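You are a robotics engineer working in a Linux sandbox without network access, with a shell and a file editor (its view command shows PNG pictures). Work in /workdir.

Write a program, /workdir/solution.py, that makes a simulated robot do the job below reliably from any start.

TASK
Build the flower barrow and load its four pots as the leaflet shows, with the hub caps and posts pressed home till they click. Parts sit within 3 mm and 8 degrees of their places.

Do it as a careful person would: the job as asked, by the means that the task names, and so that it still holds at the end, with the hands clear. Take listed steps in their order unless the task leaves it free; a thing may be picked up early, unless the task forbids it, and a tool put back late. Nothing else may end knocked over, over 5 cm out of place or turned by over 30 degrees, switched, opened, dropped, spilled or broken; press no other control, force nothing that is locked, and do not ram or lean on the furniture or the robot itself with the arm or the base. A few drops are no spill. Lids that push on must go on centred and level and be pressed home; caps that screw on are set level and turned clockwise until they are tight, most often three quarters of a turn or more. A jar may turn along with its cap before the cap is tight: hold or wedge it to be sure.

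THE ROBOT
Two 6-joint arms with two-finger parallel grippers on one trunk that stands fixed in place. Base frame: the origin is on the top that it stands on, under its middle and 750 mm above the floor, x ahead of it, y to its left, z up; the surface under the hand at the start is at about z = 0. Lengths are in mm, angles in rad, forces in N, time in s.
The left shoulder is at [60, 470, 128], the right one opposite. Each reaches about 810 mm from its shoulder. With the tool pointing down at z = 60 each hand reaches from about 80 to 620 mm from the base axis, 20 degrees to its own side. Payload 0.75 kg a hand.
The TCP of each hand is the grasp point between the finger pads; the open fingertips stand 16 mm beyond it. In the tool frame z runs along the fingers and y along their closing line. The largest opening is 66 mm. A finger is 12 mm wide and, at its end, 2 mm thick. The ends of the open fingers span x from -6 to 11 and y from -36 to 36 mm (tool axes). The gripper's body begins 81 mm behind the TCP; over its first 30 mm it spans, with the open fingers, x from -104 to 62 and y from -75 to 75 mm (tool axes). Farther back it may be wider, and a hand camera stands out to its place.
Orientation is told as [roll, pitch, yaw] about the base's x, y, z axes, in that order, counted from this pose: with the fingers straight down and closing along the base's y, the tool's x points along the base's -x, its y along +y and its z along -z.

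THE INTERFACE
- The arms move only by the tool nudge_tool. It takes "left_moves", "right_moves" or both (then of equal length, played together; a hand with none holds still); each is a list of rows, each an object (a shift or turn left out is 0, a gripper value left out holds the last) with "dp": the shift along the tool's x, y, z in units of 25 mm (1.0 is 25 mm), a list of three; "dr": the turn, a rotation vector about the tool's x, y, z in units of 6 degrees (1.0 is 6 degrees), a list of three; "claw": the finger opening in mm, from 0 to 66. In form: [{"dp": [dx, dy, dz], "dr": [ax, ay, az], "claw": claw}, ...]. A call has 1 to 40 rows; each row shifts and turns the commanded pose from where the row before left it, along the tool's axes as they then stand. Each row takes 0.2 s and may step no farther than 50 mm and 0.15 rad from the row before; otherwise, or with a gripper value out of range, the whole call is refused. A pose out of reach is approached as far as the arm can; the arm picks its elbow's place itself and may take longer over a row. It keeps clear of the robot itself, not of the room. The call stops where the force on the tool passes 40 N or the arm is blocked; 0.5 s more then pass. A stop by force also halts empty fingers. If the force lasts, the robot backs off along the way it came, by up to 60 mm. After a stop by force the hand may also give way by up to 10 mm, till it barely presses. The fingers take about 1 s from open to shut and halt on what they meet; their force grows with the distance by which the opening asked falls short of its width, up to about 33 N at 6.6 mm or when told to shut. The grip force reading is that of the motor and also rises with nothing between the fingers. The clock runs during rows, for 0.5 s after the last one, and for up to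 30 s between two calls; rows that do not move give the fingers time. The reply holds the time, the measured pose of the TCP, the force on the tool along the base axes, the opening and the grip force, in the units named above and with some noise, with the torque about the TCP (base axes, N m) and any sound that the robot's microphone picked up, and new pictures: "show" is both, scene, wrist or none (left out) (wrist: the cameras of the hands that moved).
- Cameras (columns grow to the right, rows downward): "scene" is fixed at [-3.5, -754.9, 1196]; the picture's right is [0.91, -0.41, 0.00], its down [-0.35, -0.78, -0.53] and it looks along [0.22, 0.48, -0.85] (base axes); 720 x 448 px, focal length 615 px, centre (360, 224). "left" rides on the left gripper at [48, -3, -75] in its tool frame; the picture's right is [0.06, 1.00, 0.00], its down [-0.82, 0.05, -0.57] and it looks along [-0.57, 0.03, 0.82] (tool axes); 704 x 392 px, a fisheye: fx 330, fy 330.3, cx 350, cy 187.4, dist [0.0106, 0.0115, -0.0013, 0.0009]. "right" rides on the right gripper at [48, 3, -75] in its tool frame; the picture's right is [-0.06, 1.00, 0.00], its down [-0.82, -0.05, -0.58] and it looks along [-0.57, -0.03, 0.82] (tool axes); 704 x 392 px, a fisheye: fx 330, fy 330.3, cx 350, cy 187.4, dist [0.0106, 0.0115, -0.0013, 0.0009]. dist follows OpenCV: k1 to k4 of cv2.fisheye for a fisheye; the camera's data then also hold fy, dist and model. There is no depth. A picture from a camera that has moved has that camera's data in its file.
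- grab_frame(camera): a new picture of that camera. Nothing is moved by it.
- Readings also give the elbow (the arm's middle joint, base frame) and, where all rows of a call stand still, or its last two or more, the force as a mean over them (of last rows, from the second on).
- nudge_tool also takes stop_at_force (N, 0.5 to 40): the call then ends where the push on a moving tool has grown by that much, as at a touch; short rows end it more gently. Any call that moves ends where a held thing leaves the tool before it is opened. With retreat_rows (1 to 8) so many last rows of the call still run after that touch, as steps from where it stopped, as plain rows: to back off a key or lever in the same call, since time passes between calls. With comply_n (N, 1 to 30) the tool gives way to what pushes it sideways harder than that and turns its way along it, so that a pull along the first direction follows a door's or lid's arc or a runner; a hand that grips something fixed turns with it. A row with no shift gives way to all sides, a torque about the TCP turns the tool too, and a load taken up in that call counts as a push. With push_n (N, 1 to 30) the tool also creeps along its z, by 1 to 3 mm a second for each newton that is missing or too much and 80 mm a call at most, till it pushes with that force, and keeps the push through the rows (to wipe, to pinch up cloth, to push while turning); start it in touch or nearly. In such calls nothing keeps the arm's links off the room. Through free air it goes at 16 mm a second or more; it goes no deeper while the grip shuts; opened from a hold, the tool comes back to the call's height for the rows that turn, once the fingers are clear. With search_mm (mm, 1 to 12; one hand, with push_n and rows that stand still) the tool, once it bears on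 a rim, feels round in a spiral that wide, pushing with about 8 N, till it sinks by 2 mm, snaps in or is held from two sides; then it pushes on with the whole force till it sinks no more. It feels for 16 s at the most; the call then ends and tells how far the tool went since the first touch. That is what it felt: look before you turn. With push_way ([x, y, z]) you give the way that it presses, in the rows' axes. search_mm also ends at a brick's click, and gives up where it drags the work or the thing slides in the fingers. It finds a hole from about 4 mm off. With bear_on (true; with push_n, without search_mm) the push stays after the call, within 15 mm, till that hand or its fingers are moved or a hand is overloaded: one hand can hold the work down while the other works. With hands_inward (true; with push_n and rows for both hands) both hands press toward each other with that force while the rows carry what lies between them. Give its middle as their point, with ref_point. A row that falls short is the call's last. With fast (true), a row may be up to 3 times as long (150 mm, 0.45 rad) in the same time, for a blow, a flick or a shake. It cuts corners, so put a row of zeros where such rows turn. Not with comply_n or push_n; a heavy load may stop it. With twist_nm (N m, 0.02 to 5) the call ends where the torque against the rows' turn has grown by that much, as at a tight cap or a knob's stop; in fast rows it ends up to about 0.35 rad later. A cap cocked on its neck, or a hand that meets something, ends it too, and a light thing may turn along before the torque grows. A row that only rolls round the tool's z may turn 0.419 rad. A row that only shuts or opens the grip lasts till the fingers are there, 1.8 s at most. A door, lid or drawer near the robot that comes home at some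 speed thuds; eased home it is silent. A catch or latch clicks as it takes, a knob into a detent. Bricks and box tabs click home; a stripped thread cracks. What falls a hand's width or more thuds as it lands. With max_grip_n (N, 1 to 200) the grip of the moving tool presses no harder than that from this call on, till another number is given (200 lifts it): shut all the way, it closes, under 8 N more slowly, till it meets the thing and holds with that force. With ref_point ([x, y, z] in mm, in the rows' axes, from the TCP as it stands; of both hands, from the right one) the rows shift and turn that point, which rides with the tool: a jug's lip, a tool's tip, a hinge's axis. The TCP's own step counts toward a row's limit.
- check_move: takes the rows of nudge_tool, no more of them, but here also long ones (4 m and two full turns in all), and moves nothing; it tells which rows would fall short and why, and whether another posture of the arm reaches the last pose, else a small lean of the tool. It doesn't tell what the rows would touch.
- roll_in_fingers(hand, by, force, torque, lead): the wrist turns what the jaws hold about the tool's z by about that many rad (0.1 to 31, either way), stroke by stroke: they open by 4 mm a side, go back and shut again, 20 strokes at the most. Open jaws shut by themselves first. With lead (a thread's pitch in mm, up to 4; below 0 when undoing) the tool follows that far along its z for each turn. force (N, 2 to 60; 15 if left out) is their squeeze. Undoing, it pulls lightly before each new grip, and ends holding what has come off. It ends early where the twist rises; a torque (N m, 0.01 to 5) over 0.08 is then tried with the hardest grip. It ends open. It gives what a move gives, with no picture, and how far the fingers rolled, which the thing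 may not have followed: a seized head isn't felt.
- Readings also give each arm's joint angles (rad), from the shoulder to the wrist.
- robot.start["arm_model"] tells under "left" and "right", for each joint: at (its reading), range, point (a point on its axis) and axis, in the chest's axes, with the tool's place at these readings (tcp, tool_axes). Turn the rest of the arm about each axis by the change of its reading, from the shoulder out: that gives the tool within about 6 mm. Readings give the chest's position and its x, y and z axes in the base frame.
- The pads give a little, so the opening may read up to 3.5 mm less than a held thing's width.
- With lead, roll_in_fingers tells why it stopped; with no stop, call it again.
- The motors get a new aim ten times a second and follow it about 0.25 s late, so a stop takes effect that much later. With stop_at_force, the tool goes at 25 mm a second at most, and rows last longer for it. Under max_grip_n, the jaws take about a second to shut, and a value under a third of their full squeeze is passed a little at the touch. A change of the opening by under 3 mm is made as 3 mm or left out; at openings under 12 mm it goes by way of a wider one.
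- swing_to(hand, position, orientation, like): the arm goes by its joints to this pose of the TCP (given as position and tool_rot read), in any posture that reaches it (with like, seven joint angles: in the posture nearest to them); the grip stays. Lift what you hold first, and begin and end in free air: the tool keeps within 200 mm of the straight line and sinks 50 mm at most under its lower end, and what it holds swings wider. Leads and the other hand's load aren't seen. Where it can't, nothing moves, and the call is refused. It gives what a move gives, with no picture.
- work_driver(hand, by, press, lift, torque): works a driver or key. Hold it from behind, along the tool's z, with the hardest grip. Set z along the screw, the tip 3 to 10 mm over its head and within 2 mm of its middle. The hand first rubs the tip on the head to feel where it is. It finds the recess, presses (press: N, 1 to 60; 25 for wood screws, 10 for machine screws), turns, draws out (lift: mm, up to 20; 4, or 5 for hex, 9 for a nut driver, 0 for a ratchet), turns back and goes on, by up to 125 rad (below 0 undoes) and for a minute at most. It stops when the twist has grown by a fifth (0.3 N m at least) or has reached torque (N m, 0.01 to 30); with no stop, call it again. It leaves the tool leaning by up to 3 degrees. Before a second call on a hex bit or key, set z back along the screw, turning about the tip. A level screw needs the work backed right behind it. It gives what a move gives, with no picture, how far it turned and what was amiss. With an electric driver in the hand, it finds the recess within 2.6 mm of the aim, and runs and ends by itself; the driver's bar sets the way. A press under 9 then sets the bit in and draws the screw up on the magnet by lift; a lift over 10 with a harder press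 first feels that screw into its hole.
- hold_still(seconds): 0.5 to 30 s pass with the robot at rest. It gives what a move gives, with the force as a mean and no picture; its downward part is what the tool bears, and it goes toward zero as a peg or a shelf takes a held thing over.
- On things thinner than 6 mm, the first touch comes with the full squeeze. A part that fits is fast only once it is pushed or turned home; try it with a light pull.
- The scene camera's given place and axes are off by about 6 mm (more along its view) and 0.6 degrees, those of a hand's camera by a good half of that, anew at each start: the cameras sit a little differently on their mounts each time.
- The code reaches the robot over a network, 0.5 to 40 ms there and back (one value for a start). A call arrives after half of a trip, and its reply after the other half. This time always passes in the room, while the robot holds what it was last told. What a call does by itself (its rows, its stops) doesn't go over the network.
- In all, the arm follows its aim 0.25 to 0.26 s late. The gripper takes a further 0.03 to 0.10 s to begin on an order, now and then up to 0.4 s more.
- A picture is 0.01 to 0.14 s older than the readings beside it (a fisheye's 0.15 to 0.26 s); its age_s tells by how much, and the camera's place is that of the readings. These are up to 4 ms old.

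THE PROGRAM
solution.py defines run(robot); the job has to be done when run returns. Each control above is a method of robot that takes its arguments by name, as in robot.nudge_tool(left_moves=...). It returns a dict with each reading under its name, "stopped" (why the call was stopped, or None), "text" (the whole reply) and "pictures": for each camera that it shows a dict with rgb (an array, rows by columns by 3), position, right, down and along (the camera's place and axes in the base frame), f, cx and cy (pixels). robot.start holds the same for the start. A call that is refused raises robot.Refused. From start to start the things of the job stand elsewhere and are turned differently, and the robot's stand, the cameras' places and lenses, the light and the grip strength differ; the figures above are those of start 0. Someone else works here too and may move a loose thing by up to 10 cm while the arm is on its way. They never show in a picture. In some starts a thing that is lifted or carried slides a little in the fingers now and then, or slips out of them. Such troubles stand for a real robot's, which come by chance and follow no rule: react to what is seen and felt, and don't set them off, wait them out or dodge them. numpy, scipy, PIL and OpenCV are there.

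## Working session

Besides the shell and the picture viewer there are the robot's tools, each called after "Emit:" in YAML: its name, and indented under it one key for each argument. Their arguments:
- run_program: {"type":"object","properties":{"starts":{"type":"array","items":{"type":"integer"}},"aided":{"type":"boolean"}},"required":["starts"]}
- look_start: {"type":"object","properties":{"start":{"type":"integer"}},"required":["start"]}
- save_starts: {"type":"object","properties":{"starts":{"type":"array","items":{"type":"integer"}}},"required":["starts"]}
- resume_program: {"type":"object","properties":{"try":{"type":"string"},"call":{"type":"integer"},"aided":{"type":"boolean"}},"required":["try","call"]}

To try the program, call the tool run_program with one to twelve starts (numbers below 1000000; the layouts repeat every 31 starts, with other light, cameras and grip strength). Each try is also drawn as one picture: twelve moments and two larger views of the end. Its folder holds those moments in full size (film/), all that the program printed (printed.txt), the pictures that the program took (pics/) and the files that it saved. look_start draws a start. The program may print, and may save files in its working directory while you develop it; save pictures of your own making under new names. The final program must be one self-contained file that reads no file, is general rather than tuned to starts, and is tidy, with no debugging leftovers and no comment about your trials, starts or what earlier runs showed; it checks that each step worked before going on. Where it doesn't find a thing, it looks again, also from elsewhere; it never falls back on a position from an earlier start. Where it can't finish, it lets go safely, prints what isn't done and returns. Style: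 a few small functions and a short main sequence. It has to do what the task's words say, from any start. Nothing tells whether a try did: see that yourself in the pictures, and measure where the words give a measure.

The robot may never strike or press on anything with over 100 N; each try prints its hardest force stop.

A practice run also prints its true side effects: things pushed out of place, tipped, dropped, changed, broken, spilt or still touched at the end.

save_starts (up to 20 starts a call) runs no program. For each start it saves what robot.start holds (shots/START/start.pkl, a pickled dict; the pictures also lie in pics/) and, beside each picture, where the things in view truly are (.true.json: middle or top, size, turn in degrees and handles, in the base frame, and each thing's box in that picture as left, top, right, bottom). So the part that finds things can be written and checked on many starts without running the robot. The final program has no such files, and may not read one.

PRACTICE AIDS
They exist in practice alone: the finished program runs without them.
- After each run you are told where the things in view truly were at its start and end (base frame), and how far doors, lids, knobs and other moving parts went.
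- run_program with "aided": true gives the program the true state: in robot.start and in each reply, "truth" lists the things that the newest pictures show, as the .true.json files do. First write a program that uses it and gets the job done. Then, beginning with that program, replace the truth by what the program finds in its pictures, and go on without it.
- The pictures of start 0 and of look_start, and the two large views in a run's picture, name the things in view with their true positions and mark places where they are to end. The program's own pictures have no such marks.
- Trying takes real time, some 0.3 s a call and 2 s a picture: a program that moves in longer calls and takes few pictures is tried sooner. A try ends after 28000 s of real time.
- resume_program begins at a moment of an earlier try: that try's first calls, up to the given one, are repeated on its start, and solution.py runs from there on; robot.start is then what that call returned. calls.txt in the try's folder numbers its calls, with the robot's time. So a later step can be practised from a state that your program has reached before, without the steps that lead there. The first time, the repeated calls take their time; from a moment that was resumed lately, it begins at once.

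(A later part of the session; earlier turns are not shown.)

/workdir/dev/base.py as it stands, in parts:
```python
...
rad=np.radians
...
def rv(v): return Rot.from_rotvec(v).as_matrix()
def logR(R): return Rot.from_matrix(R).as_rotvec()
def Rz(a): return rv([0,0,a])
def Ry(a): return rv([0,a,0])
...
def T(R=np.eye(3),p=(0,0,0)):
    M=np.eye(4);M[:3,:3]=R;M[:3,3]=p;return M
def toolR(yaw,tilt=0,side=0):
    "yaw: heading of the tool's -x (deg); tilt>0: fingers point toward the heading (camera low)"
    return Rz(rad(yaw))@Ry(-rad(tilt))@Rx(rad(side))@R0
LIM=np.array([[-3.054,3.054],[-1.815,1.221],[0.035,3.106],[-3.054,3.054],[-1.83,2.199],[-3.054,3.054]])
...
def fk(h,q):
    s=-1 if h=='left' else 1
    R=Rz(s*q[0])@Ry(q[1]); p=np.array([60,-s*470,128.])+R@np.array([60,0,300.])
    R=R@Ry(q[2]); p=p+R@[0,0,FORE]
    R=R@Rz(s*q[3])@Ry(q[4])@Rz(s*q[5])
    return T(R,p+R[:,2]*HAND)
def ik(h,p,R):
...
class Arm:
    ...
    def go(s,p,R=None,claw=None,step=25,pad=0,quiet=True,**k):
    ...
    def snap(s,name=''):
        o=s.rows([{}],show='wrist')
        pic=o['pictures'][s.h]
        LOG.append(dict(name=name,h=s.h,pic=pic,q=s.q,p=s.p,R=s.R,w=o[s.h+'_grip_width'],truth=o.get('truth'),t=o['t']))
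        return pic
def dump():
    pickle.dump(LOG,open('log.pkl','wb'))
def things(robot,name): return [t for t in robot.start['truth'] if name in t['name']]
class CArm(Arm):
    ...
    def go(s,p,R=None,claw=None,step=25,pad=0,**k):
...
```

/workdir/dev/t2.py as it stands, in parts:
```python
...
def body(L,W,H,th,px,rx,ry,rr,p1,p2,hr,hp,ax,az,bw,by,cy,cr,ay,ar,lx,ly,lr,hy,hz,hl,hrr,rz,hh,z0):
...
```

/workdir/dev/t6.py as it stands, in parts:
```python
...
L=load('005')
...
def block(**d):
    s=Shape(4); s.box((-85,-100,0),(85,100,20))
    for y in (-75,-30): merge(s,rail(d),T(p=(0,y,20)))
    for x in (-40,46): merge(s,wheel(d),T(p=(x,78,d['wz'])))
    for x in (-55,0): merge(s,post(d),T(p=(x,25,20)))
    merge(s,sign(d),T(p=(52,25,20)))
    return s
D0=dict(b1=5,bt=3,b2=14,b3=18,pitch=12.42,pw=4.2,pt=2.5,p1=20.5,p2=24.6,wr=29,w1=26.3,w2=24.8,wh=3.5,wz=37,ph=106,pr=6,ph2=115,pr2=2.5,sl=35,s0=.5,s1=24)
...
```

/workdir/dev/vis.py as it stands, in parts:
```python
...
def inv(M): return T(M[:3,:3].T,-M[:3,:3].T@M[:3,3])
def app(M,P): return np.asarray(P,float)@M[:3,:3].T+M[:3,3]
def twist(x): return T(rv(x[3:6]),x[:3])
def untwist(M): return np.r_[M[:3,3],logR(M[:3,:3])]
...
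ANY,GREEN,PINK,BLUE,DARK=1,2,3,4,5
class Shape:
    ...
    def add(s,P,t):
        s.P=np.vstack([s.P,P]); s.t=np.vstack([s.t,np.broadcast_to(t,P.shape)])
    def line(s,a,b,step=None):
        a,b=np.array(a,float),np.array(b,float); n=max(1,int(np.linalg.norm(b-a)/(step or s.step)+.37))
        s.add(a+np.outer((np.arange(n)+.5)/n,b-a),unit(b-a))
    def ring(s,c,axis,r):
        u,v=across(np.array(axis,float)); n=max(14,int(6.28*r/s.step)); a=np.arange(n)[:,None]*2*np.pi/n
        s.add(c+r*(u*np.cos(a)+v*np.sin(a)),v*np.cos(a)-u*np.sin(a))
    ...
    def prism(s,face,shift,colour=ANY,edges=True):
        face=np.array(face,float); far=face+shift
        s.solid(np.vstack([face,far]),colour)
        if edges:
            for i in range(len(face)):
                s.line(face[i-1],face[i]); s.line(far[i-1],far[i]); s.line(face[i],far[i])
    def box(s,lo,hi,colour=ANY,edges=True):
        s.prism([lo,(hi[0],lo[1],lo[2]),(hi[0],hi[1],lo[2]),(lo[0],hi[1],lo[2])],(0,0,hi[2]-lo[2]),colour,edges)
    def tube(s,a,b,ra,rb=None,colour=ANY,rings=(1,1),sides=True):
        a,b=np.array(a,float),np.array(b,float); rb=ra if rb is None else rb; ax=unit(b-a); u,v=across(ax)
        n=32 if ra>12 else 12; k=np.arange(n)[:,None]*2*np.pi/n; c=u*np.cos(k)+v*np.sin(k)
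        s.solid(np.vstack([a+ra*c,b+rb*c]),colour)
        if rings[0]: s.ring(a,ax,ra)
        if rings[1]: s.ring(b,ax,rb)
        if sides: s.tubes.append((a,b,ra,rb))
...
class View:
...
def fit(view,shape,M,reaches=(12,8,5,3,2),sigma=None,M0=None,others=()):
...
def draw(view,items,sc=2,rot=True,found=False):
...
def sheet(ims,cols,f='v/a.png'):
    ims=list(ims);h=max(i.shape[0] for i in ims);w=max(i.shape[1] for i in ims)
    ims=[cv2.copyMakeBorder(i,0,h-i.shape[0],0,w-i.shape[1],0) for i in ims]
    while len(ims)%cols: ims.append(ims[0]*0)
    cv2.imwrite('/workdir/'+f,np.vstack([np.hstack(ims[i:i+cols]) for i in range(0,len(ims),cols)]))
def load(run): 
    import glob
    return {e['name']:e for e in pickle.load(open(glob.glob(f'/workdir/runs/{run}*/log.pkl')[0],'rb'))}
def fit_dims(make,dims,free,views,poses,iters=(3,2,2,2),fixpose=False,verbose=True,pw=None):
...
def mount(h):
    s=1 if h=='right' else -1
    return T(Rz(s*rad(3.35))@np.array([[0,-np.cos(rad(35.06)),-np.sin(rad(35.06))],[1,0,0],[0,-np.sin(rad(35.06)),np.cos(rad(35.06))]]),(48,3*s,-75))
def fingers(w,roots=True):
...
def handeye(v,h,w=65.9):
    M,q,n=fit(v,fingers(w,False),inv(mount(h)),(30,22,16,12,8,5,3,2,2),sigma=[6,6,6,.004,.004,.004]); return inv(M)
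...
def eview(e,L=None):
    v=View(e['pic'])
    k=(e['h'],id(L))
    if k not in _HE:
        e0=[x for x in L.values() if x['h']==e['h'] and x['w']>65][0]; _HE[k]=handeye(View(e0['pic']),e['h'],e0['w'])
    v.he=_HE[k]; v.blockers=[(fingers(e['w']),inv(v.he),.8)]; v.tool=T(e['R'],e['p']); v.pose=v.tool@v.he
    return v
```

View /workdir/v/a.png

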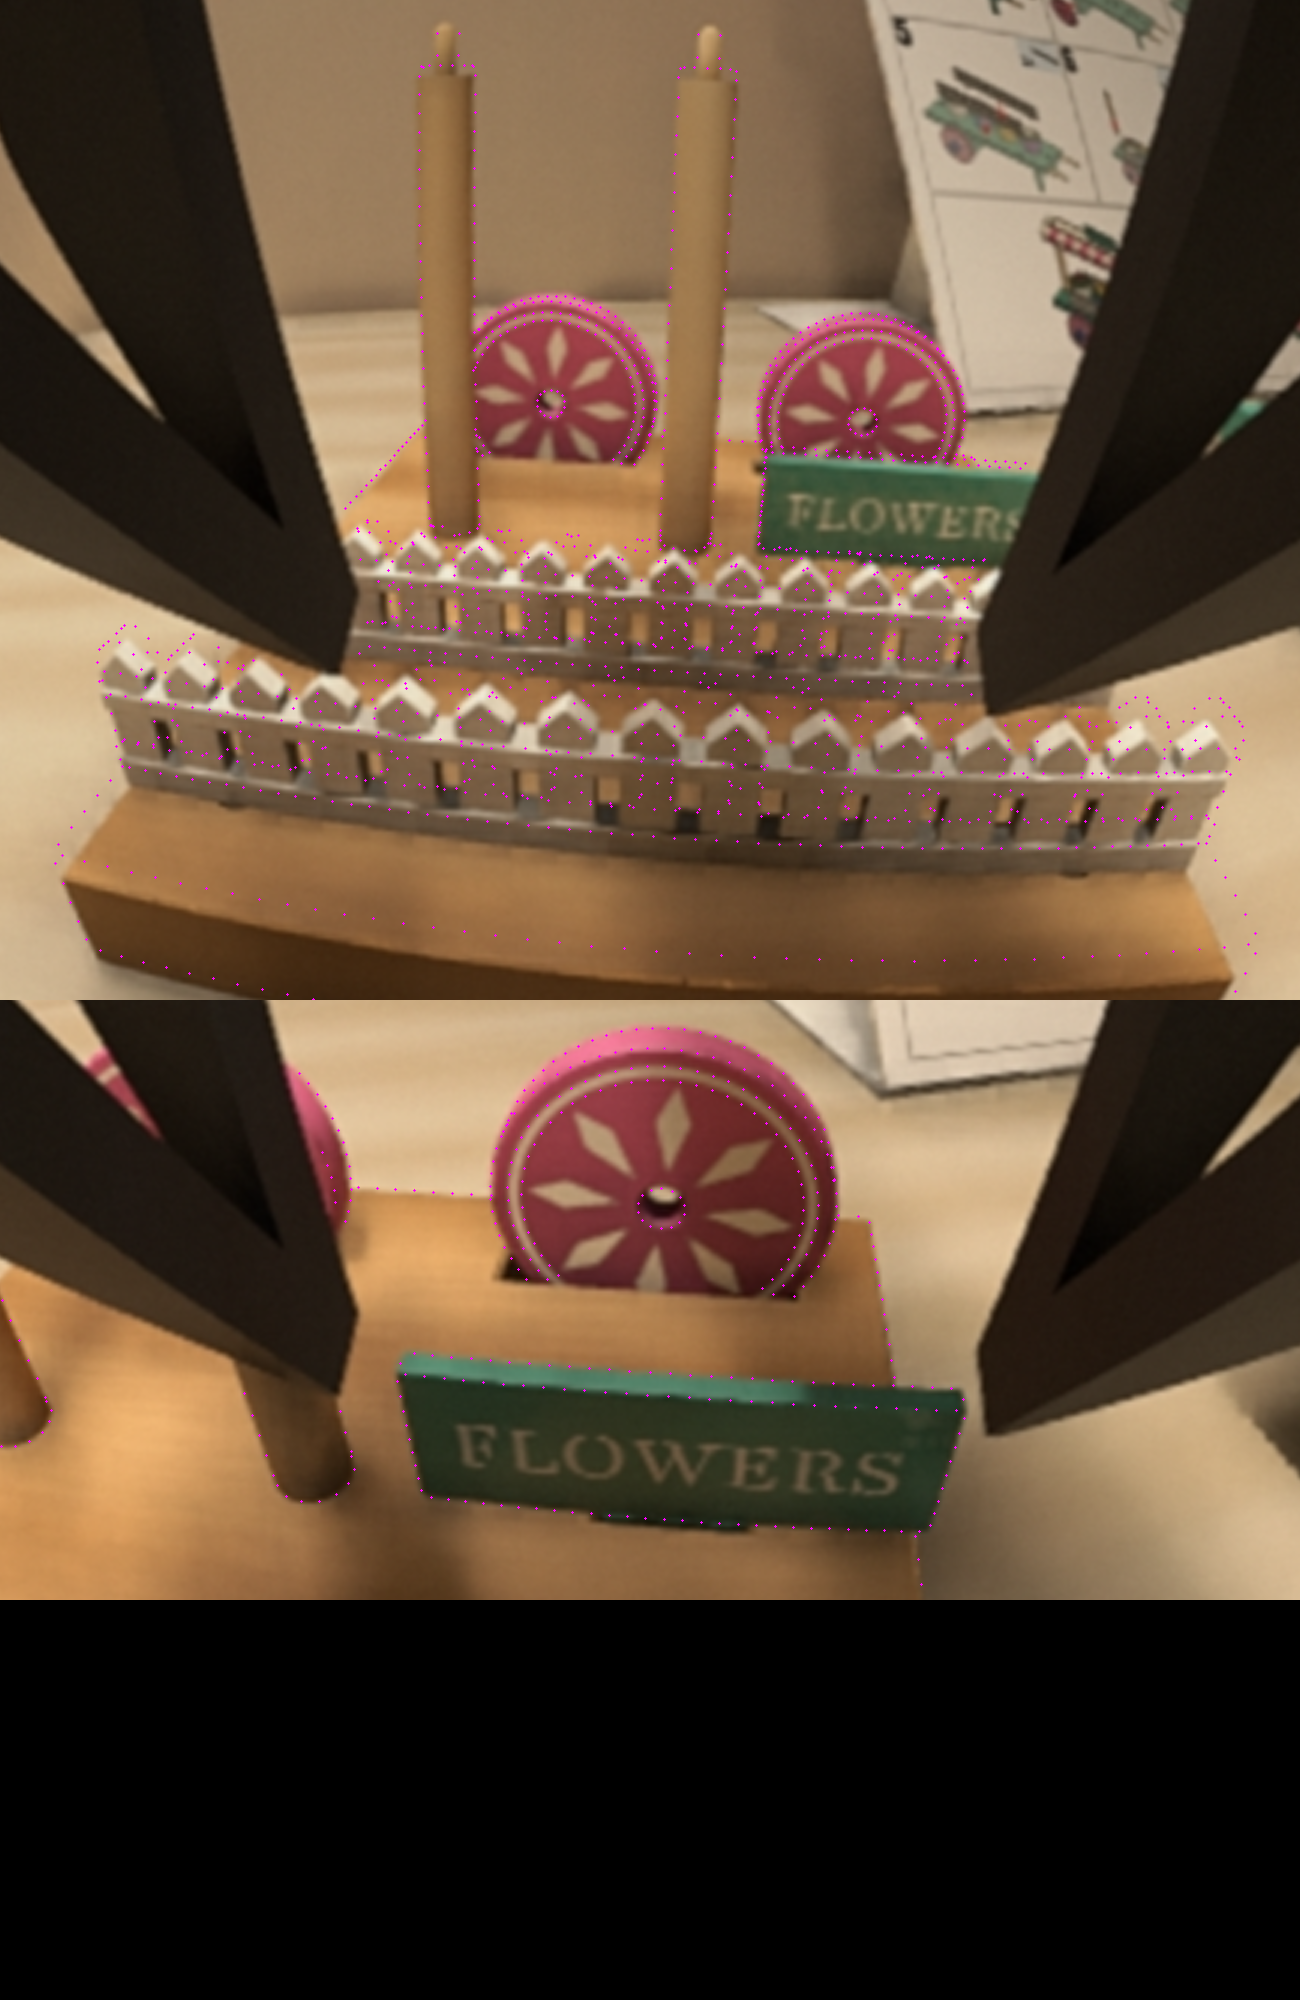

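```bash
cd /workdir/dev; cat > t7.py <<'E'
from t6 import *
def coarse():
    s=Shape(4); s.box((-85,-100,0),(85,100,20))
    for x in (-40,46): s.tube((x,74,37),(x,82,37),29,colour=PINK)
    s.box((17,23,20),(87,27,44),GREEN)
    for y in (-75,-30): s.box((-85,y-3,20),(85,y+3,43),edges=False)
    return s
def multi(v,sh,M0,off,d=10,re=(14,10,6,4,3),sigma=None):
    best=None
    for dx in (-d,0,d):
      for dy in (-d,0,d):
        for dz in (-d*.7,d*.7):
          r=fit(v,sh,inv(v.pose)@T(p=np.add(off,(dx,dy,dz)))@M0,re,sigma=sigma)
          if best is None or r[1]>best[1]: best=r
    print('%.2f'%best[1],best[2],(untwist(v.pose@best[0]@inv(M0))*[1,1,1,57,57,57]).round(1),(v.pose@best[0])[:3,3].round(1))
    return best[0]
def awning(L,rw,H,rh,ew,ez,hx,hr,sx,sy,sp,sw,sz,vt):
    s=Shape(3); s.box((-L,-rw,rh),(L,rw,H))
    for k in(1,-1):
        s.prism([(-L,k*rw,sz),(-L,k*ew,ez),(-L,k*ew,ez-3),(-L,k*rw,sz-3)],(2*L,0,0))
        s.box((-L,min(k*ew,k*(ew-vt)),0),(L,max(k*ew,k*(ew-vt)),ez-1),edges=False); s.line((-L,k*ew,0),(L,k*ew,0))
        s.ring((k*hx,0,H),(0,0,1),hr); s.line((-sx,k*sy,H),(sx,k*sy,H),1.5); s.line((k*sx,-sy,H),(k*sx,sy,H),1.5)
        for i in range(-3,4):
            for j in (1,-1): s.line((i*sp+j*sw,k*rw,sz),(i*sp+j*sw,k*ew,ez))
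    return s
A0=dict(L=122,rw=12,H=23,rh=13,ew=29.5,ez=11,hx=108,hr=3,sx=11,sy=2.5,sp=32.5,sw=8.1,sz=22,vt=2)
def pot(r0,r1,h1,r2,r3,h2,ri):
    s=Shape(2); s.tube((0,0,0),(0,0,h1),r0,r1,rings=(1,0)); s.tube((0,0,h1),(0,0,h2),r2,r3); s.ring((0,0,h2),(0,0,1),ri)
    s.tube((0,0,h2),(0,0,50),15,12,rings=(0,0),sides=False); return s
P0=dict(r0=14,r1=19,h1=27,r2=21,r3=21.5,h2=35,ri=19.5)
def cap(r,h1,r2,h):
    s=Shape(1.5); s.tube((0,0,0),(0,0,h1),r,colour=BLUE); s.tube((0,0,h1),(0,0,h),r,r2,colour=BLUE,rings=(0,1)); return s
C0=dict(r=9,h1=12,r2=5,h=16)
if __name__=='__main__':
  M0=T(Rz(rad(-109)),(327,307,0)); views=[eview(L['blk%d'%i],L) for i in (0,1,2,3,4,8)]
  poses=[multi(v,coarse(),M0,(-10,0,10)) for v in views]
  D0.update(w1=25.8,w2=24,wh=3.9,ph=105,s0=0,s1=24)
  d,poses=fit_dims(block,D0,list(D0),views,poses,(3,3,2,2,2))
  ims=[draw(views[2],[(block(**d),poses[2])],2)[380:720,280:1120]]
  M0=T(Rz(rad(-97)),(398,-277,0)); views=[eview(L['awn%d'%i],L) for i in (0,1,2,3,4,5)]
  poses=[multi(v,awning(**A0),M0,(0,0,0)) for v in views]
  d,poses=fit_dims(awning,A0,[k for k in A0 if k not in('L','H','vt')],views,poses,(5,4,3,3,2,2,2))
  ims+=[draw(views[4],[(awning(**d),poses[4])],2)[440:780,280:1120],draw(views[2],[(awning(**d),poses[2])],2)[400:740,560:1400]]
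  M0=T(p=(242,-372,0)); views=[eview(L['pot%d'%i],L) for i in (0,1)]
  poses=[multi(v,pot(**P0),M0,(0,0,0),sigma=[20,20,20,.04,.04,.04]) for v in views]
  d,poses=fit_dims(pot,P0,[k for k in P0 if k not in('r3',)],views,poses,(5,4,3,3,2,2,2),pw=[.01]*3+[600]*3)
  ims+=[draw(views[1],[(pot(**d),poses[1])],2)[400:740,280:1120]]
  M0=T(p=(252,-178,0)); views=[eview(L['cap%d'%i],L) for i in (0,1)]
  poses=[multi(v,cap(**C0),M0,(0,0,0),sigma=[20,20,20,.04,.04,.04]) for v in views]
  d,poses=fit_dims(cap,C0,['h1','r2'],views,poses,(3,3,2,2,2),pw=[.01]*3+[600]*3)
  sheet(ims,2)
E
time python3 t7.py
```

```text
0.78 186 [-24.2   7.7  27.4  -2.7   2.   -2.9] [317.5 297.    1.9]
0.78 242 [-25.5  11.   20.6  -1.4   2.5  -2.4] [313.8 303.5  -1.4]
0.71 201 [-11.5  10.1   0.3   0.6   1.3  -1.4] [322.8 309.1  -4.3]
0.77 195 [-15.    6.5  22.4  -2.    2.4  -2.1] [322.5 300.9  -1.8]
0.77 140 [-8.8 11.2  6.1  0.2  1.4 -1.5] [326.3 309.3  -1. ]
0.77 171 [-16.   10.5  32.9  -2.7   3.   -2.3] [322.4 303.2   1.3]
{'b1': 4.96, 'bt': 2.94, 'b2': 15.26, 'b3': 18.44, 'pitch': 12.48, 'pw': 4.13, 'pt': 2.52, 'p1': 20.27, 'p2': 24.46, 'wr': 28.67, 'w1': 25.92, 'w2': 23.53, 'wh': 4.03, 'wz': 36.66, 'ph': 105.26, 'pr': 5.95, 'ph2': 115.0, 'pr2': 2.31, 'sl': 34.82, 's0': 0.28, 's1': 23.79} [0.76 0.63 0.62 0.63 0.62 0.57]
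0.89 759 [-13.  -30.5  -5.4  -1.    0.2   3.5] [ 401.4 -282.3   -2. ]
0.85 699 [-17.7 -33.2  -8.1  -1.   -0.2   4.1] [ 399.1 -281.    -1.8]
0.88 560 [ -9.3 -30.5 -13.7  -1.3  -1.    3.8] [ 406.3 -280.1   -0.6]
0.80 412 [-26.4 -18.5  -6.2  -0.9   0.2   4.3] [ 391.5 -264.5   -3.6]
0.74 504 [-32.3 -30.4 -33.7  -2.3  -2.    3.7] [ 382.5 -280.3   -8.9]
0.46 324 [  5.1  -7.7 -59.1  -4.7  -5.1   0.9] [ 404.9 -276.    -1.2]
{'L': 122.0, 'rw': 11.87, 'H': 23.0, 'rh': 12.05, 'ew': 29.47, 'ez': 12.2, 'hx': 107.85, 'hr': 2.52, 'sx': 10.28, 'sy': 2.28, 'sp': 32.58, 'sw': 8.15, 'sz': 21.84, 'vt': 2.0} [0.95 0.97 0.98 0.87 0.86 0.49]
0.60 86 [ 3.8 -5.7 -6.3  0.4  0.9  0. ] [ 245.8 -377.7  -12.5]
0.58 104 [  8.    6.4 -11.   -0.7  -2.3  -0. ] [ 249.6 -365.5    3.1]
{'r0': 12.14, 'r1': 18.59, 'h1': 26.02, 'r2': 21.0, 'r3': 21.5, 'h2': 35.24, 'ri': 19.63} [0.61 0.85]
0.92 73 [  1.6  -4.1 -10.4  -0.7  -1.2   0.1] [ 253.9 -181.4   -2.7]
0.94 88 [ -2.3  -0.2 -12.1   0.5  -2.    0. ] [ 249.6 -178.2   -4.7]
{'r': 9.0, 'h1': 11.76, 'r2': 4.99, 'h': 16.0} [0.91 0.95]
real	0m11.927s
user	0m14.227s
sys	0m0.136s
```

View /workdir/v/a.png

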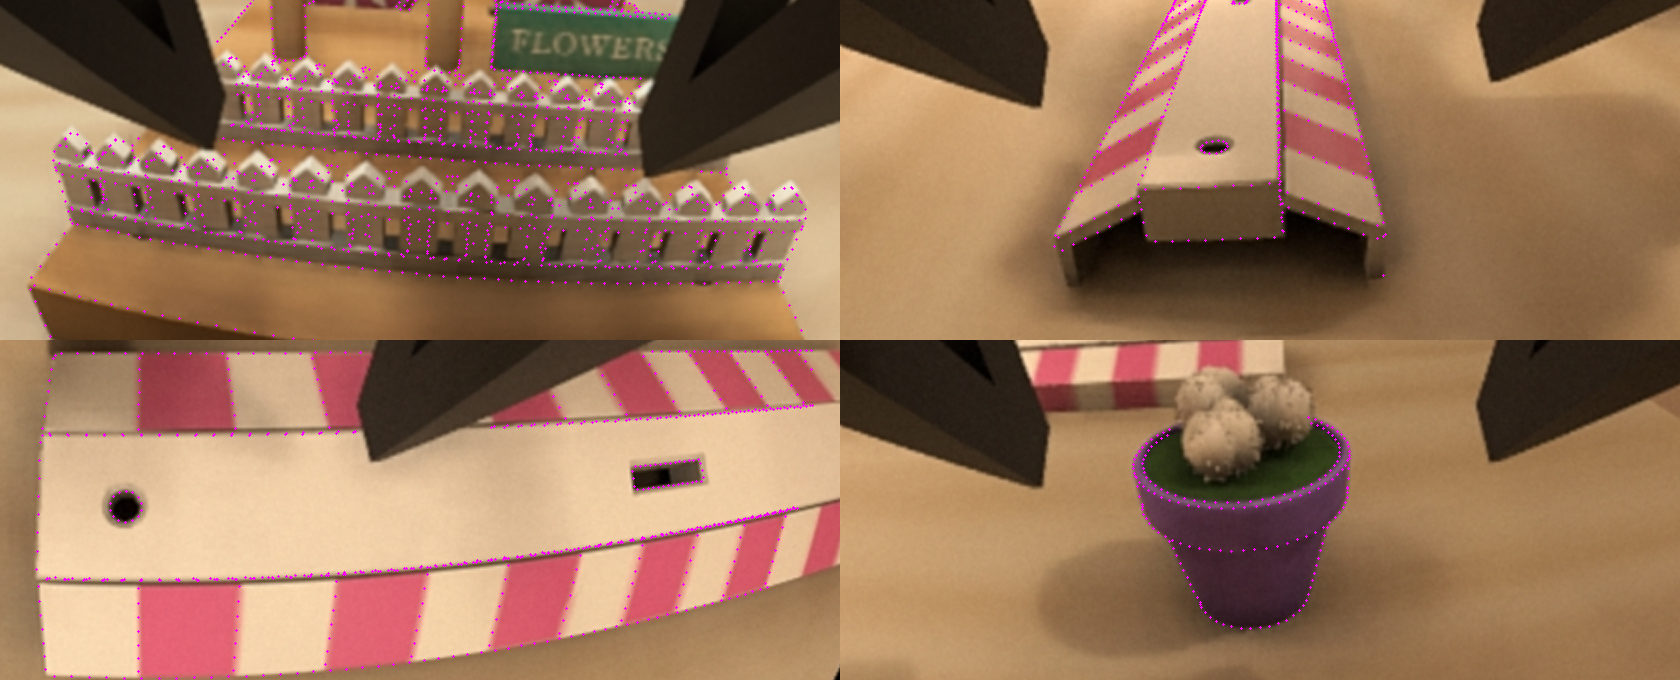

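```bash
cd /workdir
cat > solution.py <<'E'
import sys; sys.path.insert(0,'/workdir/dev')
from base import *
def run(robot):
    rng=np.random.default_rng(1)
    L=CArm(robot,'left');A=CArm(robot,'right');CL=[]
    def rec(H,o): CL.append(dict(h=H.h,cp=H.cp,cR=H.cR,p=H.p,R=H.R,q=H.q,F=o.get(H.h+'_mean force',o[H.h+'_force']),M=o[H.h+'_moment'],t=o['t']))
    park={'left':[280,420,300],'right':[280,-420,300]}
    for H in (L,A): H.go(park[H.h],toolR(0),pad=2)
    for H,names in ((L,['barrow body','drilled']),(A,['barrow body','striped'])):
        n=0
        while n<26:
            c=np.array(things(robot,names[n//16])[0]['centre'])
            R=toolR(rng.uniform(-140,140)+(-30 if H is L else 30),rng.uniform(-35,45),rng.uniform(-20,20));a=rad(20)
            p=c-R@(np.array([48,0,-75.])+rng.uniform(220,380)*np.array([-np.sin(a),0,np.cos(a)]))
            if not(150<p[0]<(370 if abs(p[1])<330 else 480) and 190<p[2]<300): continue
            v=logR(H.cR.T@R)
            if np.linalg.norm(v)>1.8: continue
            qs=[ik(H.h,H.cp+f*(p-H.cp),H.cR@rv(v*f)) for f in np.linspace(0,1,15)]
            if any(q is None for q in qs): continue
            qs=np.array(qs)
            if (qs<LIM[:,0]+.1).any() or (qs>LIM[:,1]-.1).any() or abs(np.diff(qs,axis=0)).max()>.3 or qs[:,2].min()<.5: continue
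            rec(H,H.go(p,R,pad=3));H.snap('%s_%s_%d'%(H.h,names[n//16][:3],n));n+=1
            for k in range(3):
                rec(H,H.go(H.cp+rng.normal(0,5,3),H.cR@rv(rng.normal(0,.015,3)),pad=3))
        H.go(park[H.h],pad=2)
    dump();pickle.dump(CL,open('cl.pkl','wb'))
E
```

```text
(no output)
```

Emit:
run_program:
  starts: [14,21,3]
  aided: true

```text
start 14: the simulator could not run this start; take another

start 21: the program ran to its end; ended at 416 s after 264 calls; force stops 0; side effects: none; picture: runs/007_start21/film.png
truly, at the start (base frame, mm): barrow body middle [248.0, 4.0, 27.0], turned 32.0 degrees; pink wheel middle [329.0, 305.0, 37.0], turned -94.0 degrees; picket rail middle [174.0, 275.0, 28.0], turned -94.0 degrees; pink wheel middle [324.0, 219.0, 37.0], turned -94.0 degrees; picket rail middle [219.0, 272.0, 28.0], turned -94.0 degrees; white flower pot middle [423.0, -168.0, 25.0], turned 144.0 degrees; blue flower pot middle [238.0, -230.0, 25.0], turned -122.0 degrees; yellow flower pot middle [316.0, -337.0, 25.0], turned -23.0 degrees; purple flower pot middle [318.0, -194.0, 25.0], turned -96.0 degrees; striped awning middle [503.0, -363.0, 12.0], turned 176.0 degrees; shop sign middle [270.0, 216.0, 28.0], turned -94.0 degrees; hub cap middle [189.0, -384.0, 8.0], turned 111.0 degrees; awning post middle [277.0, 323.0, 74.0], turned -94.0 degrees; hub cap middle [40.0, -152.0, 8.0], turned 170.0 degrees; awning post middle [274.0, 268.0, 74.0], turned -94.0 degrees; drilled block middle [249.0, 270.0, 10.0], turned -94.0 degrees
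truly, at the end (base frame, mm): barrow body middle [248.0, 4.0, 27.0], turned 32.0 degrees; pink wheel middle [329.0, 305.0, 37.0], turned -94.0 degrees; picket rail middle [174.0, 275.0, 28.0], turned -94.0 degrees; pink wheel middle [324.0, 219.0, 37.0], turned -94.0 degrees; picket rail middle [219.0, 272.0, 28.0], turned -94.0 degrees; white flower pot middle [423.0, -168.0, 25.0], turned 144.0 degrees; blue flower pot middle [238.0, -230.0, 25.0], turned -122.0 degrees; yellow flower pot middle [316.0, -337.0, 25.0], turned -23.0 degrees; purple flower pot middle [318.0, -194.0, 25.0], turned -96.0 degrees; striped awning middle [503.0, -363.0, 12.0], turned 176.0 degrees; shop sign middle [270.0, 216.0, 28.0], turned -94.0 degrees; hub cap middle [189.0, -384.0, 8.0], turned 111.0 degrees; awning post middle [277.0, 323.0, 74.0], turned -94.0 degrees; hub cap middle [40.0, -152.0, 8.0], turned 170.0 degrees; awning post middle [274.0, 268.0, 74.0], turned -94.0 degrees; little flower pot middle [325.0, 505.0, 19.0], turned -90.0 degrees

start 3: the simulator could not run this start; take another
```

```bash
ls /workdir/runs
```

```text
003_start2
004_start12
005_start14
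006_start14
007_start14
007_start21
007_start3
```

```bash
cd /workdir; for d in runs/007*; do echo $d; ls $d; ls $d/pics | wc -l; tail -2 $d/calls.txt; tail -3 $d/printed.txt; ls -la --time-style=full-iso $d/pics | sort -k7 | tail -1; done; ps aux | grep -c python
cat >> dev/base.py <<'E'
def watchdog(sec):
    import threading,os,sys,_thread
    def bark():
        print('WATCHDOG',flush=True); _thread.interrupt_main(); time.sleep(20); os._exit(3)
    t=threading.Timer(sec,bark); t.daemon=True; t.start(); return t
E
```

```text
runs/007_start14
pics
printed.txt
solution.py
72
drwxr-xr-x 2 agent agent   4096 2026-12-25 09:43:30.421109185 +0000 .
runs/007_start21
calls.txt
cl.pkl
film
film.png
log.pkl
pics
printed.txt
solution.py
110
263 412.9 s nudge_tool
264 415.5 s nudge_tool
drwxr-xr-x 4 agent agent   4096 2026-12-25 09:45:13.210088785 +0000 ..
runs/007_start3
pics
printed.txt
solution.py
90
drwxr-xr-x 2 agent agent   4096 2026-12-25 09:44:08.093469490 +0000 .
2tail: cannot open 'runs/007_start14/calls.txt' for reading: No such file or directory
tail: cannot open 'runs/007_start3/calls.txt' for reading: No such file or directory
```

```bash
cd /workdir/dev; cat >> base.py <<'E'
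def jac(h,q):
    M=fk(h,q); J=np.zeros((6,6))
    for i in range(6):
        N=fk(h,q+1e-5*np.eye(6)[i]); J[:,i]=np.r_[N[:3,3]-M[:3,3],logR(N[:3,:3]@M[:3,:3].T)]/1e-5
    return J
E
cat > t8.py <<'E'
from base import *
import matplotlib; 
E
cat > t8.py <<'E'
from base import *
np.set_printoptions(suppress=True,linewidth=170)
C=pickle.load(open('../runs/007_start21/cl.pkl','rb'))
for h in ('left','right'):
    c=[e for e in C if e['h']==h]
    qc=np.array([ik(h,e['cp'],e['cR']) for e in c]);qm=np.array([ik(h,e['p'],e['R']) for e in c]);qr=np.array([e['q'] for e in c])
    print(h,'ik-read',(qm-qr).mean(0).round(4),(qm-qr).std(0).round(4))
    lag=qc-qm; mv=np.vstack([np.zeros(6),np.diff(qm,axis=0)])
    tau=np.array([jac(h,q).T@np.r_[e['F'],np.array(e['M'])*1000] for e,q in zip(c,qm)])/1000
    for j in range(6):
        A=np.c_[lag[:,j],np.ones(len(c))];k=np.linalg.lstsq(A,tau[:,j],rcond=None)[0]
        small=(np.arange(len(c))%4!=0)
        up=small&(mv[:,j]>.004);dn=small&(mv[:,j]<-.004)
        print(j,'K %.1f off %.2f res %.2f'%(k[0],k[1],(A@k-tau[:,j]).std()),'up %.1f+-%.1f (%d) dn %.1f+-%.1f (%d) mrad'%(lag[up,j].mean()*1e3,lag[up,j].std()*1e3,up.sum(),lag[dn,j].mean()*1e3,lag[dn,j].std()*1e3,dn.sum()),'big up %.1f dn %.1f'%(lag[~small&(mv[:,j]>.05),j].mean()*1e3,lag[~small&(mv[:,j]<-.05),j].mean()*1e3))
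    if h=='right':
        for i in range(0,24): print((np.diff(qc,axis=0,prepend=qc[:1])[i]*1e3).round(0),(mv[i]*1e3).round(1),(lag[i]*1e3).round(1))
E
timeout 100 python3 t8.py
```

```text
left ik-read [-0.0001 -0.0016  0.0009 -0.0001  0.0004  0.0007] [0.0009 0.0009 0.0013 0.0011 0.0011 0.0011]
0 K -4.6 off 0.01 res 0.17 up 4.4+-11.7 (29) dn 0.8+-11.4 (25) mrad big up 1.7 dn 0.2
1 K 1.8 off 0.08 res 0.27 up 13.1+-4.6 (14) dn -15.2+-9.8 (20) mrad big up 11.9 dn -16.3
2 K -76.2 off -0.28 res 0.68 up 2.3+-4.9 (38) dn -9.7+-6.0 (27) mrad big up 1.0 dn -5.9
3 K -1.5 off 0.00 res 0.08 up 1.8+-9.9 (30) dn 0.3+-8.3 (31) mrad big up 2.3 dn 0.7
4 K 37.3 off -0.11 res 0.55 up 4.9+-5.4 (29) dn -2.4+-5.8 (35) mrad big up 2.6 dn -0.8
5 K -0.3 off -0.00 res 0.02 up 2.1+-10.7 (36) dn 1.9+-11.5 (26) mrad big up 5.0 dn 0.1
right ik-read [-0.0001 -0.0016  0.0013  0.0001 -0.0001  0.0006] [0.0007 0.0009 0.0011 0.0009 0.0011 0.0011]
0 K -5.8 off 0.02 res 0.20 up 7.5+-11.1 (19) dn 1.1+-7.4 (26) mrad big up 6.7 dn 2.8
1 K 10.4 off 0.14 res 0.35 up 10.9+-5.9 (24) dn -19.1+-8.8 (16) mrad big up 8.6 dn -16.6
2 K -95.4 off -0.61 res 0.68 up 0.9+-4.2 (27) dn -15.2+-7.7 (31) mrad big up -0.4 dn -12.0
3 K -1.9 off -0.01 res 0.08 up -2.4+-10.2 (26) dn -9.1+-14.7 (30) mrad big up -5.6 dn -5.8
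4 K 36.6 off -0.05 res 0.70 up 6.0+-6.1 (32) dn -0.3+-4.2 (32) mrad big up 5.4 dn -0.4
5 K 0.1 off -0.00 res 0.03 up 9.0+-12.4 (33) dn -1.1+-7.5 (27) mrad big up 7.7 dn 2.4
[0. 0. 0. 0. 0. 0.] [0. 0. 0. 0. 0. 0.] [ -0.   14.  -14.5   1.6   1.2  -6.5]
[-23.  17. -26.  -3.   3. -32.] [-18.1  13.1 -22.4  -2.6  -0.2 -33.1] [ -4.9  17.5 -17.6   1.4   4.3  -5.8]
[  6.   6. -20.  -5.  -1.  -6.] [  1.4   9.7 -24.9  -6.7   4.6  -3.6] [ -0.4  13.8 -13.1   2.9  -1.7  -7.9]
[-10.  25. -49. -22.  33. -32.] [ -4.5  26.6 -51.8 -21.8  30.9 -33.7] [ -6.2  12.5 -10.5   2.8   0.6  -6.4]
[ 325. -765. 1122. -258. -825. 1385.] [ 318.  -740.4 1109.7 -261.6 -823.1 1381.3] [  1.  -11.6   1.6   6.5  -0.9  -2.7]
[ -6. -44.  29.   5.  25. -29.] [  2.2 -43.3  28.   -3.   22.5 -14.6] [ -7.  -12.1   2.8  14.3   1.2 -17.1]
[-29. -17.  40.  19. -48. -31.] [-26.6 -17.2  37.9  17.6 -40.6 -34.3] [ -9.  -11.9   5.4  15.3  -6.3 -13.4]
[-18. -25.  28.  -2.   4.  -6.] [-16.6 -23.8  28.5   2.   -2.6 -10.5] [ -9.9 -13.4   4.9  10.9   0.1  -8.6]
[  48.  561. -936.   62.  779.  -64.] [  43.2  535.9 -924.3   63.1  781.7  -65.7] [-5.  11.6 -6.7  9.7 -2.2 -7.1]
[  6. -29.  39. -15. -14.  -1.] [  5.6   0.9  27.5 -13.3 -14.3   1.2] [ -4.9 -18.6   4.7   8.2  -1.8  -9.5]
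[-24.  -4.  11.  13. -27. -26.] [-19.1  -0.7   9.1   9.2 -25.2 -25.1] [-10.1 -22.2   6.2  11.7  -3.2 -10.6]
[-23. -10. -17.  12.  12. -14.] [-25.   -9.2  -0.3  17.    6.3 -16.6] [ -8.5 -22.7 -10.9   7.    2.5  -8.2]
[ -544.    -5.   105.   427.  -118. -1806.] [ -552.8   -43.8   109.3   436.2  -118.6 -1814.7] [  0.8  15.6 -14.9  -1.8   3.4   0.6]
[-10.  22. -21.  -0. -18. -21.] [ -8.7  24.7 -23.1  -0.2  -9.  -21.1] [ -0.2  13.1 -12.9  -1.8  -5.6   0.2]
[ -2.  14. -37.  -4.  31.  15.] [ -1.1  10.5 -30.2  -3.7  19.1   7.4] [ -0.7  16.9 -19.4  -2.    6.6   7.5]
[ -0.  -7.  21.  -5. -26.   4.] [ -0.9  -0.1   0.6  -4.7 -16.3   7.9] [ 0.3 10.4  0.8 -2.3 -3.4  3.5]
[ 434.  433. -781. -231.  585. 1949.] [ 437.2  435.  -775.  -242.   582.5 1957.3] [-3.4  8.2 -5.4  8.6 -0.9 -4.5]
[ 11.  45. -82.  -7.  48.  29.] [  8.   42.5 -79.3  -2.3  43.1  24.9] [-0.8 10.6 -8.2  4.2  4.1 -0.2]
[ -1. -78. 131.  -9. -66.   3.] [ -0.1 -33.5 113.5 -10.7 -56.5   3.3] [ -1.5 -34.3   9.4   5.9  -5.   -0.4]
[ -1.  20. -29.   0.  14.  26.] [ 0.  -0.7  0.7 -1.8 -2.3 23.3] [ -2.5 -13.4 -20.6   7.9  11.2   2.2]
[ -510. -1145.  1720.   525. -1087. -1314.] [ -507.6 -1153.2  1697.5   532.9 -1077.  -1307.5] [-4.5 -5.5  2.3  0.2  1.3 -4.2]
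[ 79.   4.  31. -22. -86.  49.] [ 73.8  -0.5  31.1 -15.  -86.2  40.8] [ 1.1 -1.   2.4 -6.4  1.6  4.5]
[  4. -31.   5.   4.  39.  16.] [ 10.3 -29.2   4.8  -9.5  32.9  28.8] [-5.3 -2.5  2.3  6.9  7.8 -8.5]
[-38.   9. -27.  -0.  24. -48.] [-44.4   0.9  -8.9   8.5  27.2 -56.3] [  0.8   6.1 -16.1  -1.8   4.2   0.2]
```

```bash
cd /workdir/dev; cat > shapes.py <<'E'
from vis import *
def merge(s,o,M):
    s.add(app(M,o.P),o.t@M[:3,:3].T)
    for E,c in o.solids:
        n=E[:,:3]@M[:3,:3].T; s.solids.append((np.c_[n,E[:,3]-n@M[:3,3]],c))
    s.tubes+=[(app(M,a),app(M,b),ra,rb) for a,b,ra,rb in o.tubes]
import t2,t7
BODY=t2.body(**{**t2.D0,**dict(th=11,rr=15.05,hr=2.8,hp=3.7,bw=9,ay=68,lx=95,ly=30,lr=6,hy=28,hz=48.5,hrr=3.7)})
DECK=Shape(5);DECK.box((-120,-40,43),(120,40,54),GREEN)
AWN=t7.awning(**{**t7.A0,**dict(rh=12,ez=12.2,hr=2.6,sx=10.3,sy=2.3,sp=32.55,sw=8.15,sz=21.9)})
BLK=t7.coarse()
E
cat > t9.py <<'E'
from shapes import *
import glob,json
out=[]
for s in (21,14,3):
    tr={}
    for c in ['scene','left','right']:
        for t in json.load(open(f'../shots/{s}/pics/000_{c}.true.json'))['things']: tr[t['name']]=T(Rz(rad(t['yaw'])),t['centre'][:2]+[0])
    Ms={'body':tr['barrow body']@T(p=(-21,0,0)),'blk':tr['drilled block'],'awn':tr['striped awning']}
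    for h in ('left','right'):
        fs=sorted(glob.glob(f'../runs/007_start{s}/pics/*_{h}.json'))[1:]
        he=handeye(View(pickle.load(open(f'../shots/{s}/start.pkl','rb'))['pictures'][h]),h)
        for i,f in enumerate(fs):
            pic=json.load(open(f));pic['rgb']=cv2.imread(f[:-4]+'png')[:,:,::-1];v=View(pic)
            tool=v.pose@inv(mount(h));v.blockers=[(fingers(66),inv(he),.8)];v.pose=tool@he
            n='body' if i<16 else ('blk' if h=='left' else 'awn');sh={'body':BODY,'blk':BLK,'awn':AWN}[n];best=(0,0,0)
            for d in [(0,0),(12,0),(-12,0),(0,12),(0,-12),(15,15),(-15,15),(15,-15),(-15,-15)]:
                M=inv(v.pose)@T(p=d+(0,))@Ms[n]
                if n=='body': M=fit(v,DECK,M,(30,20,12,8),sigma=[20,20,20,.04,.04,.06])[0]
                r=fit(v,sh,M,(8,5,3,2) if n=='body' else (14,10,6,4,3,2))
                if r[1]>best[1]: best=r
                if best[1]>.78: break
            out.append(dict(s=s,h=h,n=n,tool=tool,he=he,M=best[0],q=best[1],k=best[2],W=Ms[n]))
        print(s,h,[round(o['q'],2) for o in out if o['s']==s and o['h']==h])
pickle.dump(out,open('kin.pkl','wb'))
E
export OMP_NUM_THREADS=1; time timeout 500 python3 t9.py
cat > t10.py <<'E'
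from vis import *
from scipy.optimize import least_squares
np.set_printoptions(suppress=True,linewidth=170)
O=pickle.load(open('kin.pkl','rb'))
def grav(h,q):
    def pot(q):
        s=-1 if h=='left' else 1; M=fk(h,q); R=Ry(q[1]); e=128+(R@[60,0,300])[2]; w=M[2,3]-200*M[2,2]
        return 9.81e-3*(.8*(128+e)/2+.9*(e+w)/2+.9*(w+80*M[2,2]))
    return np.array([(pot(q+1e-5*np.eye(6)[i])-pot(q))/1e-5 for i in range(6)])
for s in (21,14,3):
  for h in ('left','right'):
    o=[e for e in O if e['s']==s and e['h']==h and e['q']>.68]
    if len(o)<7: continue
    q=[ik(h,e['tool'][:3,3],e['tool'][:3,:3]) for e in o];G=[grav(h,x) for x in q];names=sorted({e['n'] for e in o})
    for mode in ('none','off','off+g','off+g+base'):
        def res(x):
            r=[]
            for e,qq,g in zip(o,q,G):
                dq=x[:6]*(mode!='none')+('g' in mode)*(x[6:12]*g)
                k=names.index(e['n']);y=x[18+3*k:21+3*k]
                B=twist(x[12:18]*[1,1,1,.01,.01,.01]*('base' in mode))
                d=untwist(inv(e['W']@twist(np.r_[y[:2],0,0,0,y[2]*.01]))@B@fk(h,qq+dq*.01)@e['he']@e['M']);r.append(d*[1,1,1,200,200,200])
            return np.r_[np.ravel(r),x[:12]*.1,x[12:18]*.3,x[18:]*3]
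        f=least_squares(res,np.zeros(18+3*len(names)),loss='soft_l1');r=f.fun[:6*len(o)].reshape(-1,6)
        print(s,h,len(o),mode,'rms',(np.sqrt((r**2).mean(0))*[1,1,1,.286,.286,.286]).round(2),(f.x[:6]*.573).round(2),(f.x[[7,8,9,10]]*.573).round(2),f.x[12:18].round(1) if 'base' in mode else '')
E
timeout 400 python3 t10.py
```

```text
21 left [np.float64(0.84), np.float64(0.9), np.float64(0.81), np.float64(0.83), np.float64(0.91), np.float64(0.85), np.float64(0.94), np.float64(0.87), np.float64(0.84), np.float64(0.96), np.float64(0.81), np.float64(0.88), np.float64(0.9), np.float64(0.82), np.float64(0.82), np.float64(0.93), np.float64(0.82), np.float64(0.76), np.float64(0.87), np.float64(0.77), np.float64(0.76), np.float64(0.8), np.float64(0.45), np.float64(0.79), np.float64(0.74), np.float64(0.85)]
21 right [np.float64(0.76), np.float64(0.77), np.float64(0.9), np.float64(0.89), np.float64(0.8), np.float64(0.84), np.float64(0.84), np.float64(0.79), np.float64(0.71), np.float64(0.89), np.float64(0.85), np.float64(0.81), np.float64(0.74), np.float64(0.68), np.float64(0.85), np.float64(0.8), np.float64(0.86), np.float64(0.94), np.float64(0.78), np.float64(0.84), np.float64(0.87), np.float64(0.79), np.float64(0.88), np.float64(0.82), np.float64(0.83), np.float64(0.88)]
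14 left [np.float64(0.84), np.float64(0.88), np.float64(0.95), np.float64(0.91), np.float64(0.87), np.float64(0.88), np.float64(0.9), np.float64(0.85), np.float64(0.89), np.float64(0.87), np.float64(0.92), np.float64(0.84), np.float64(0.91), np.float64(0.89), np.float64(0.95), np.float64(0.89), np.float64(0.79), np.float64(0.8), np.float64(0.83), np.float64(0.8), np.float64(0.82), np.float64(0.78), np.float64(0.77), np.float64(0.72), np.float64(0.8), np.float64(0.81)]
14 right [np.float64(0.86), np.float64(0.86), np.float64(0.88), np.float64(0.93), np.float64(0.94), np.float64(0.89), np.float64(0.95)]
3 left [np.float64(0.79), np.float64(0.88), np.float64(0.85), np.float64(0.87), np.float64(0.87), np.float64(0.79), np.float64(0.78), np.float64(0.87), np.float64(0.86), np.float64(0.87), np.float64(0.9), np.float64(0.93), np.float64(0.9), np.float64(0.82), np.float64(0.88), np.float64(0.89), np.float64(0.67), np.float64(0.68), np.float64(0.72), np.float64(0.71), np.float64(0.72), np.float64(0.78), np.float64(0.7), np.float64(0.8), np.float64(0.76), np.float64(0.78)]
3 right [np.float64(0.87), np.float64(0.89), np.float64(0.92), np.float64(0.8), np.float64(0.89), np.float64(0.91), np.float64(0.91), np.float64(0.9), np.float64(0.9), np.float64(0.83), np.float64(0.89), np.float64(0.8), np.float64(0.87), np.float64(0.87), np.float64(0.84), np.float64(0.87)]
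21 left 25 none rms [3.1  8.35 6.91 1.47 3.27 0.37] [0. 0. 0. 0. 0. 0.] [0. 0. 0. 0.] 
21 left 25 off rms [0.49 0.75 0.51 0.9  0.3  0.12] [ 1.16  0.61 -0.49 -3.32  0.1  -1.23] [-0.  0. -0.  0.] 
21 left 25 off+g rms [0.52 0.74 0.57 0.88 0.29 0.11] [ 1.18  0.27 -1.24 -3.35  0.   -1.27] [-0.04 -0.23  0.45 -0.05] 
21 left 25 off+g+base rms [0.37 0.64 0.49 0.84 0.23 0.09] [ 0.97  0.23  0.99 -3.17 -0.22 -1.13] [-0.03  0.22 -0.12 -0.34] [-0.  -0.6  0.1  0.2 -0.7 -0.5]
21 right 25 none rms [5.51 3.87 7.43 2.92 2.39 0.52] [0. 0. 0. 0. 0. 0.] [0. 0. 0. 0.] 
21 right 25 off rms [4.4  0.54 0.54 0.48 0.17 0.11] [ 1.3  -0.22  0.55 -3.26 -0.95 -3.02] [ 0.  0. -0. -0.] 
21 right 25 off+g rms [4.44 0.49 0.56 0.46 0.16 0.11] [ 1.27  0.06  0.71 -3.29 -0.94 -3.03] [ 0.02  0.08  0.3  -0.16] 
21 right 25 off+g+base rms [4.26 0.46 0.58 0.49 0.14 0.09] [ 1.01 -0.48  0.79 -3.25 -0.68 -3.1 ] [-0.01  0.09 -0.09 -0.39] [-0.4  3.5 -2.1  0.  -0.  -0.2]
14 left 26 none rms [3.93 4.79 4.94 2.08 1.52 0.49] [0. 0. 0. 0. 0. 0.] [0. 0. 0. 0.] 
14 left 26 off rms [0.5  0.39 0.49 0.38 0.27 0.11] [ 1.07  0.33 -0.16 -2.37 -0.44  3.27] [-0.  0. -0. -0.] 
14 left 26 off+g rms [0.39 0.46 0.39 0.33 0.28 0.1 ] [ 1.08  0.17 -1.71 -2.38 -0.49  3.27] [-0.02 -0.41  0.24  0.24] 
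14 left 26 off+g+base rms [0.36 0.41 0.37 0.3  0.24 0.09] [ 0.9   0.57 -0.34 -2.3  -0.76  3.43] [-0.01 -0.13  0.07 -0.01] [-0.3 -1.8  1.9 -0.3 -0.7  0.2]
14 right 7 none rms [1.59 1.95 3.75 2.53 0.71 0.38] [0. 0. 0. 0. 0. 0.] [0. 0. 0. 0.] 
14 right 7 off rms [0.44 0.6  0.55 0.43 0.18 0.04] [-0.83 -0.03 -0.15  2.34  0.56  2.4 ] [-0. -0.  0. -0.] 
14 right 7 off+g rms [0.41 0.38 0.32 0.4  0.14 0.04] [-0.85 -0.69 -1.5   2.37  0.59  2.37] [-0.08 -0.34 -0.47 -0.08] 
14 right 7 off+g+base rms [0.31 0.37 0.28 0.41 0.15 0.04] [-0.87 -0.31 -1.51  2.45  0.7   2.3 ] [-0.06 -0.26 -0.37 -0.35] [ 0.  -0.2 -0.7  0.  -0.2 -0.2]
3 left 25 none rms [1.14 1.33 1.24 0.91 0.63 0.1 ] [0. 0. 0. 0. 0. 0.] [0. 0. 0. 0.] 
3 left 25 off rms [0.39 0.97 0.59 0.79 0.46 0.11] [-0.22  0.08 -0.11  0.02  0.53  0.63] [0. 0. 0. 0.] 
3 left 25 off+g rms [0.4  0.89 0.5  0.79 0.47 0.11] [-0.2   0.16 -1.95 -0.01  0.55  0.65] [ 0.   -0.45  0.18  0.24] 
3 left 25 off+g+base rms [0.36 0.76 0.42 0.81 0.44 0.07] [-0.26 -0.08  0.71  0.08  0.22  0.74] [ 0.01  0.08 -0.04 -0.2 ] [ 0.2  0.5  0.5  0.4 -0.1 -0.5]
3 right 16 none rms [3.5  2.97 7.17 1.97 3.73 0.48] [0. 0. 0. 0. 0. 0.] [0. 0. 0. 0.] 
3 right 16 off rms [0.77 0.61 0.92 0.51 0.19 0.05] [ 1.8  -0.21 -0.01 -2.93 -2.2  -1.4 ] [ 0. -0.  0.  0.] 
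3 right 16 off+g rms [0.55 0.57 0.9  0.51 0.18 0.06] [ 1.78 -0.7   1.19 -2.78 -2.39 -1.47] [-0.05  0.23 -0.7  -0.32] 
3 right 16 off+g+base rms [0.28 0.49 0.49 0.51 0.18 0.05] [ 2.3  -0.34  0.04 -3.26 -2.07 -1.94] [-0.01  0.1  -0.47 -0.35] [-0.6  2.2  0.4 -0.   1.3 -1.8]
real	0m20.777s
user	0m18.672s
sys	0m0.342s
```

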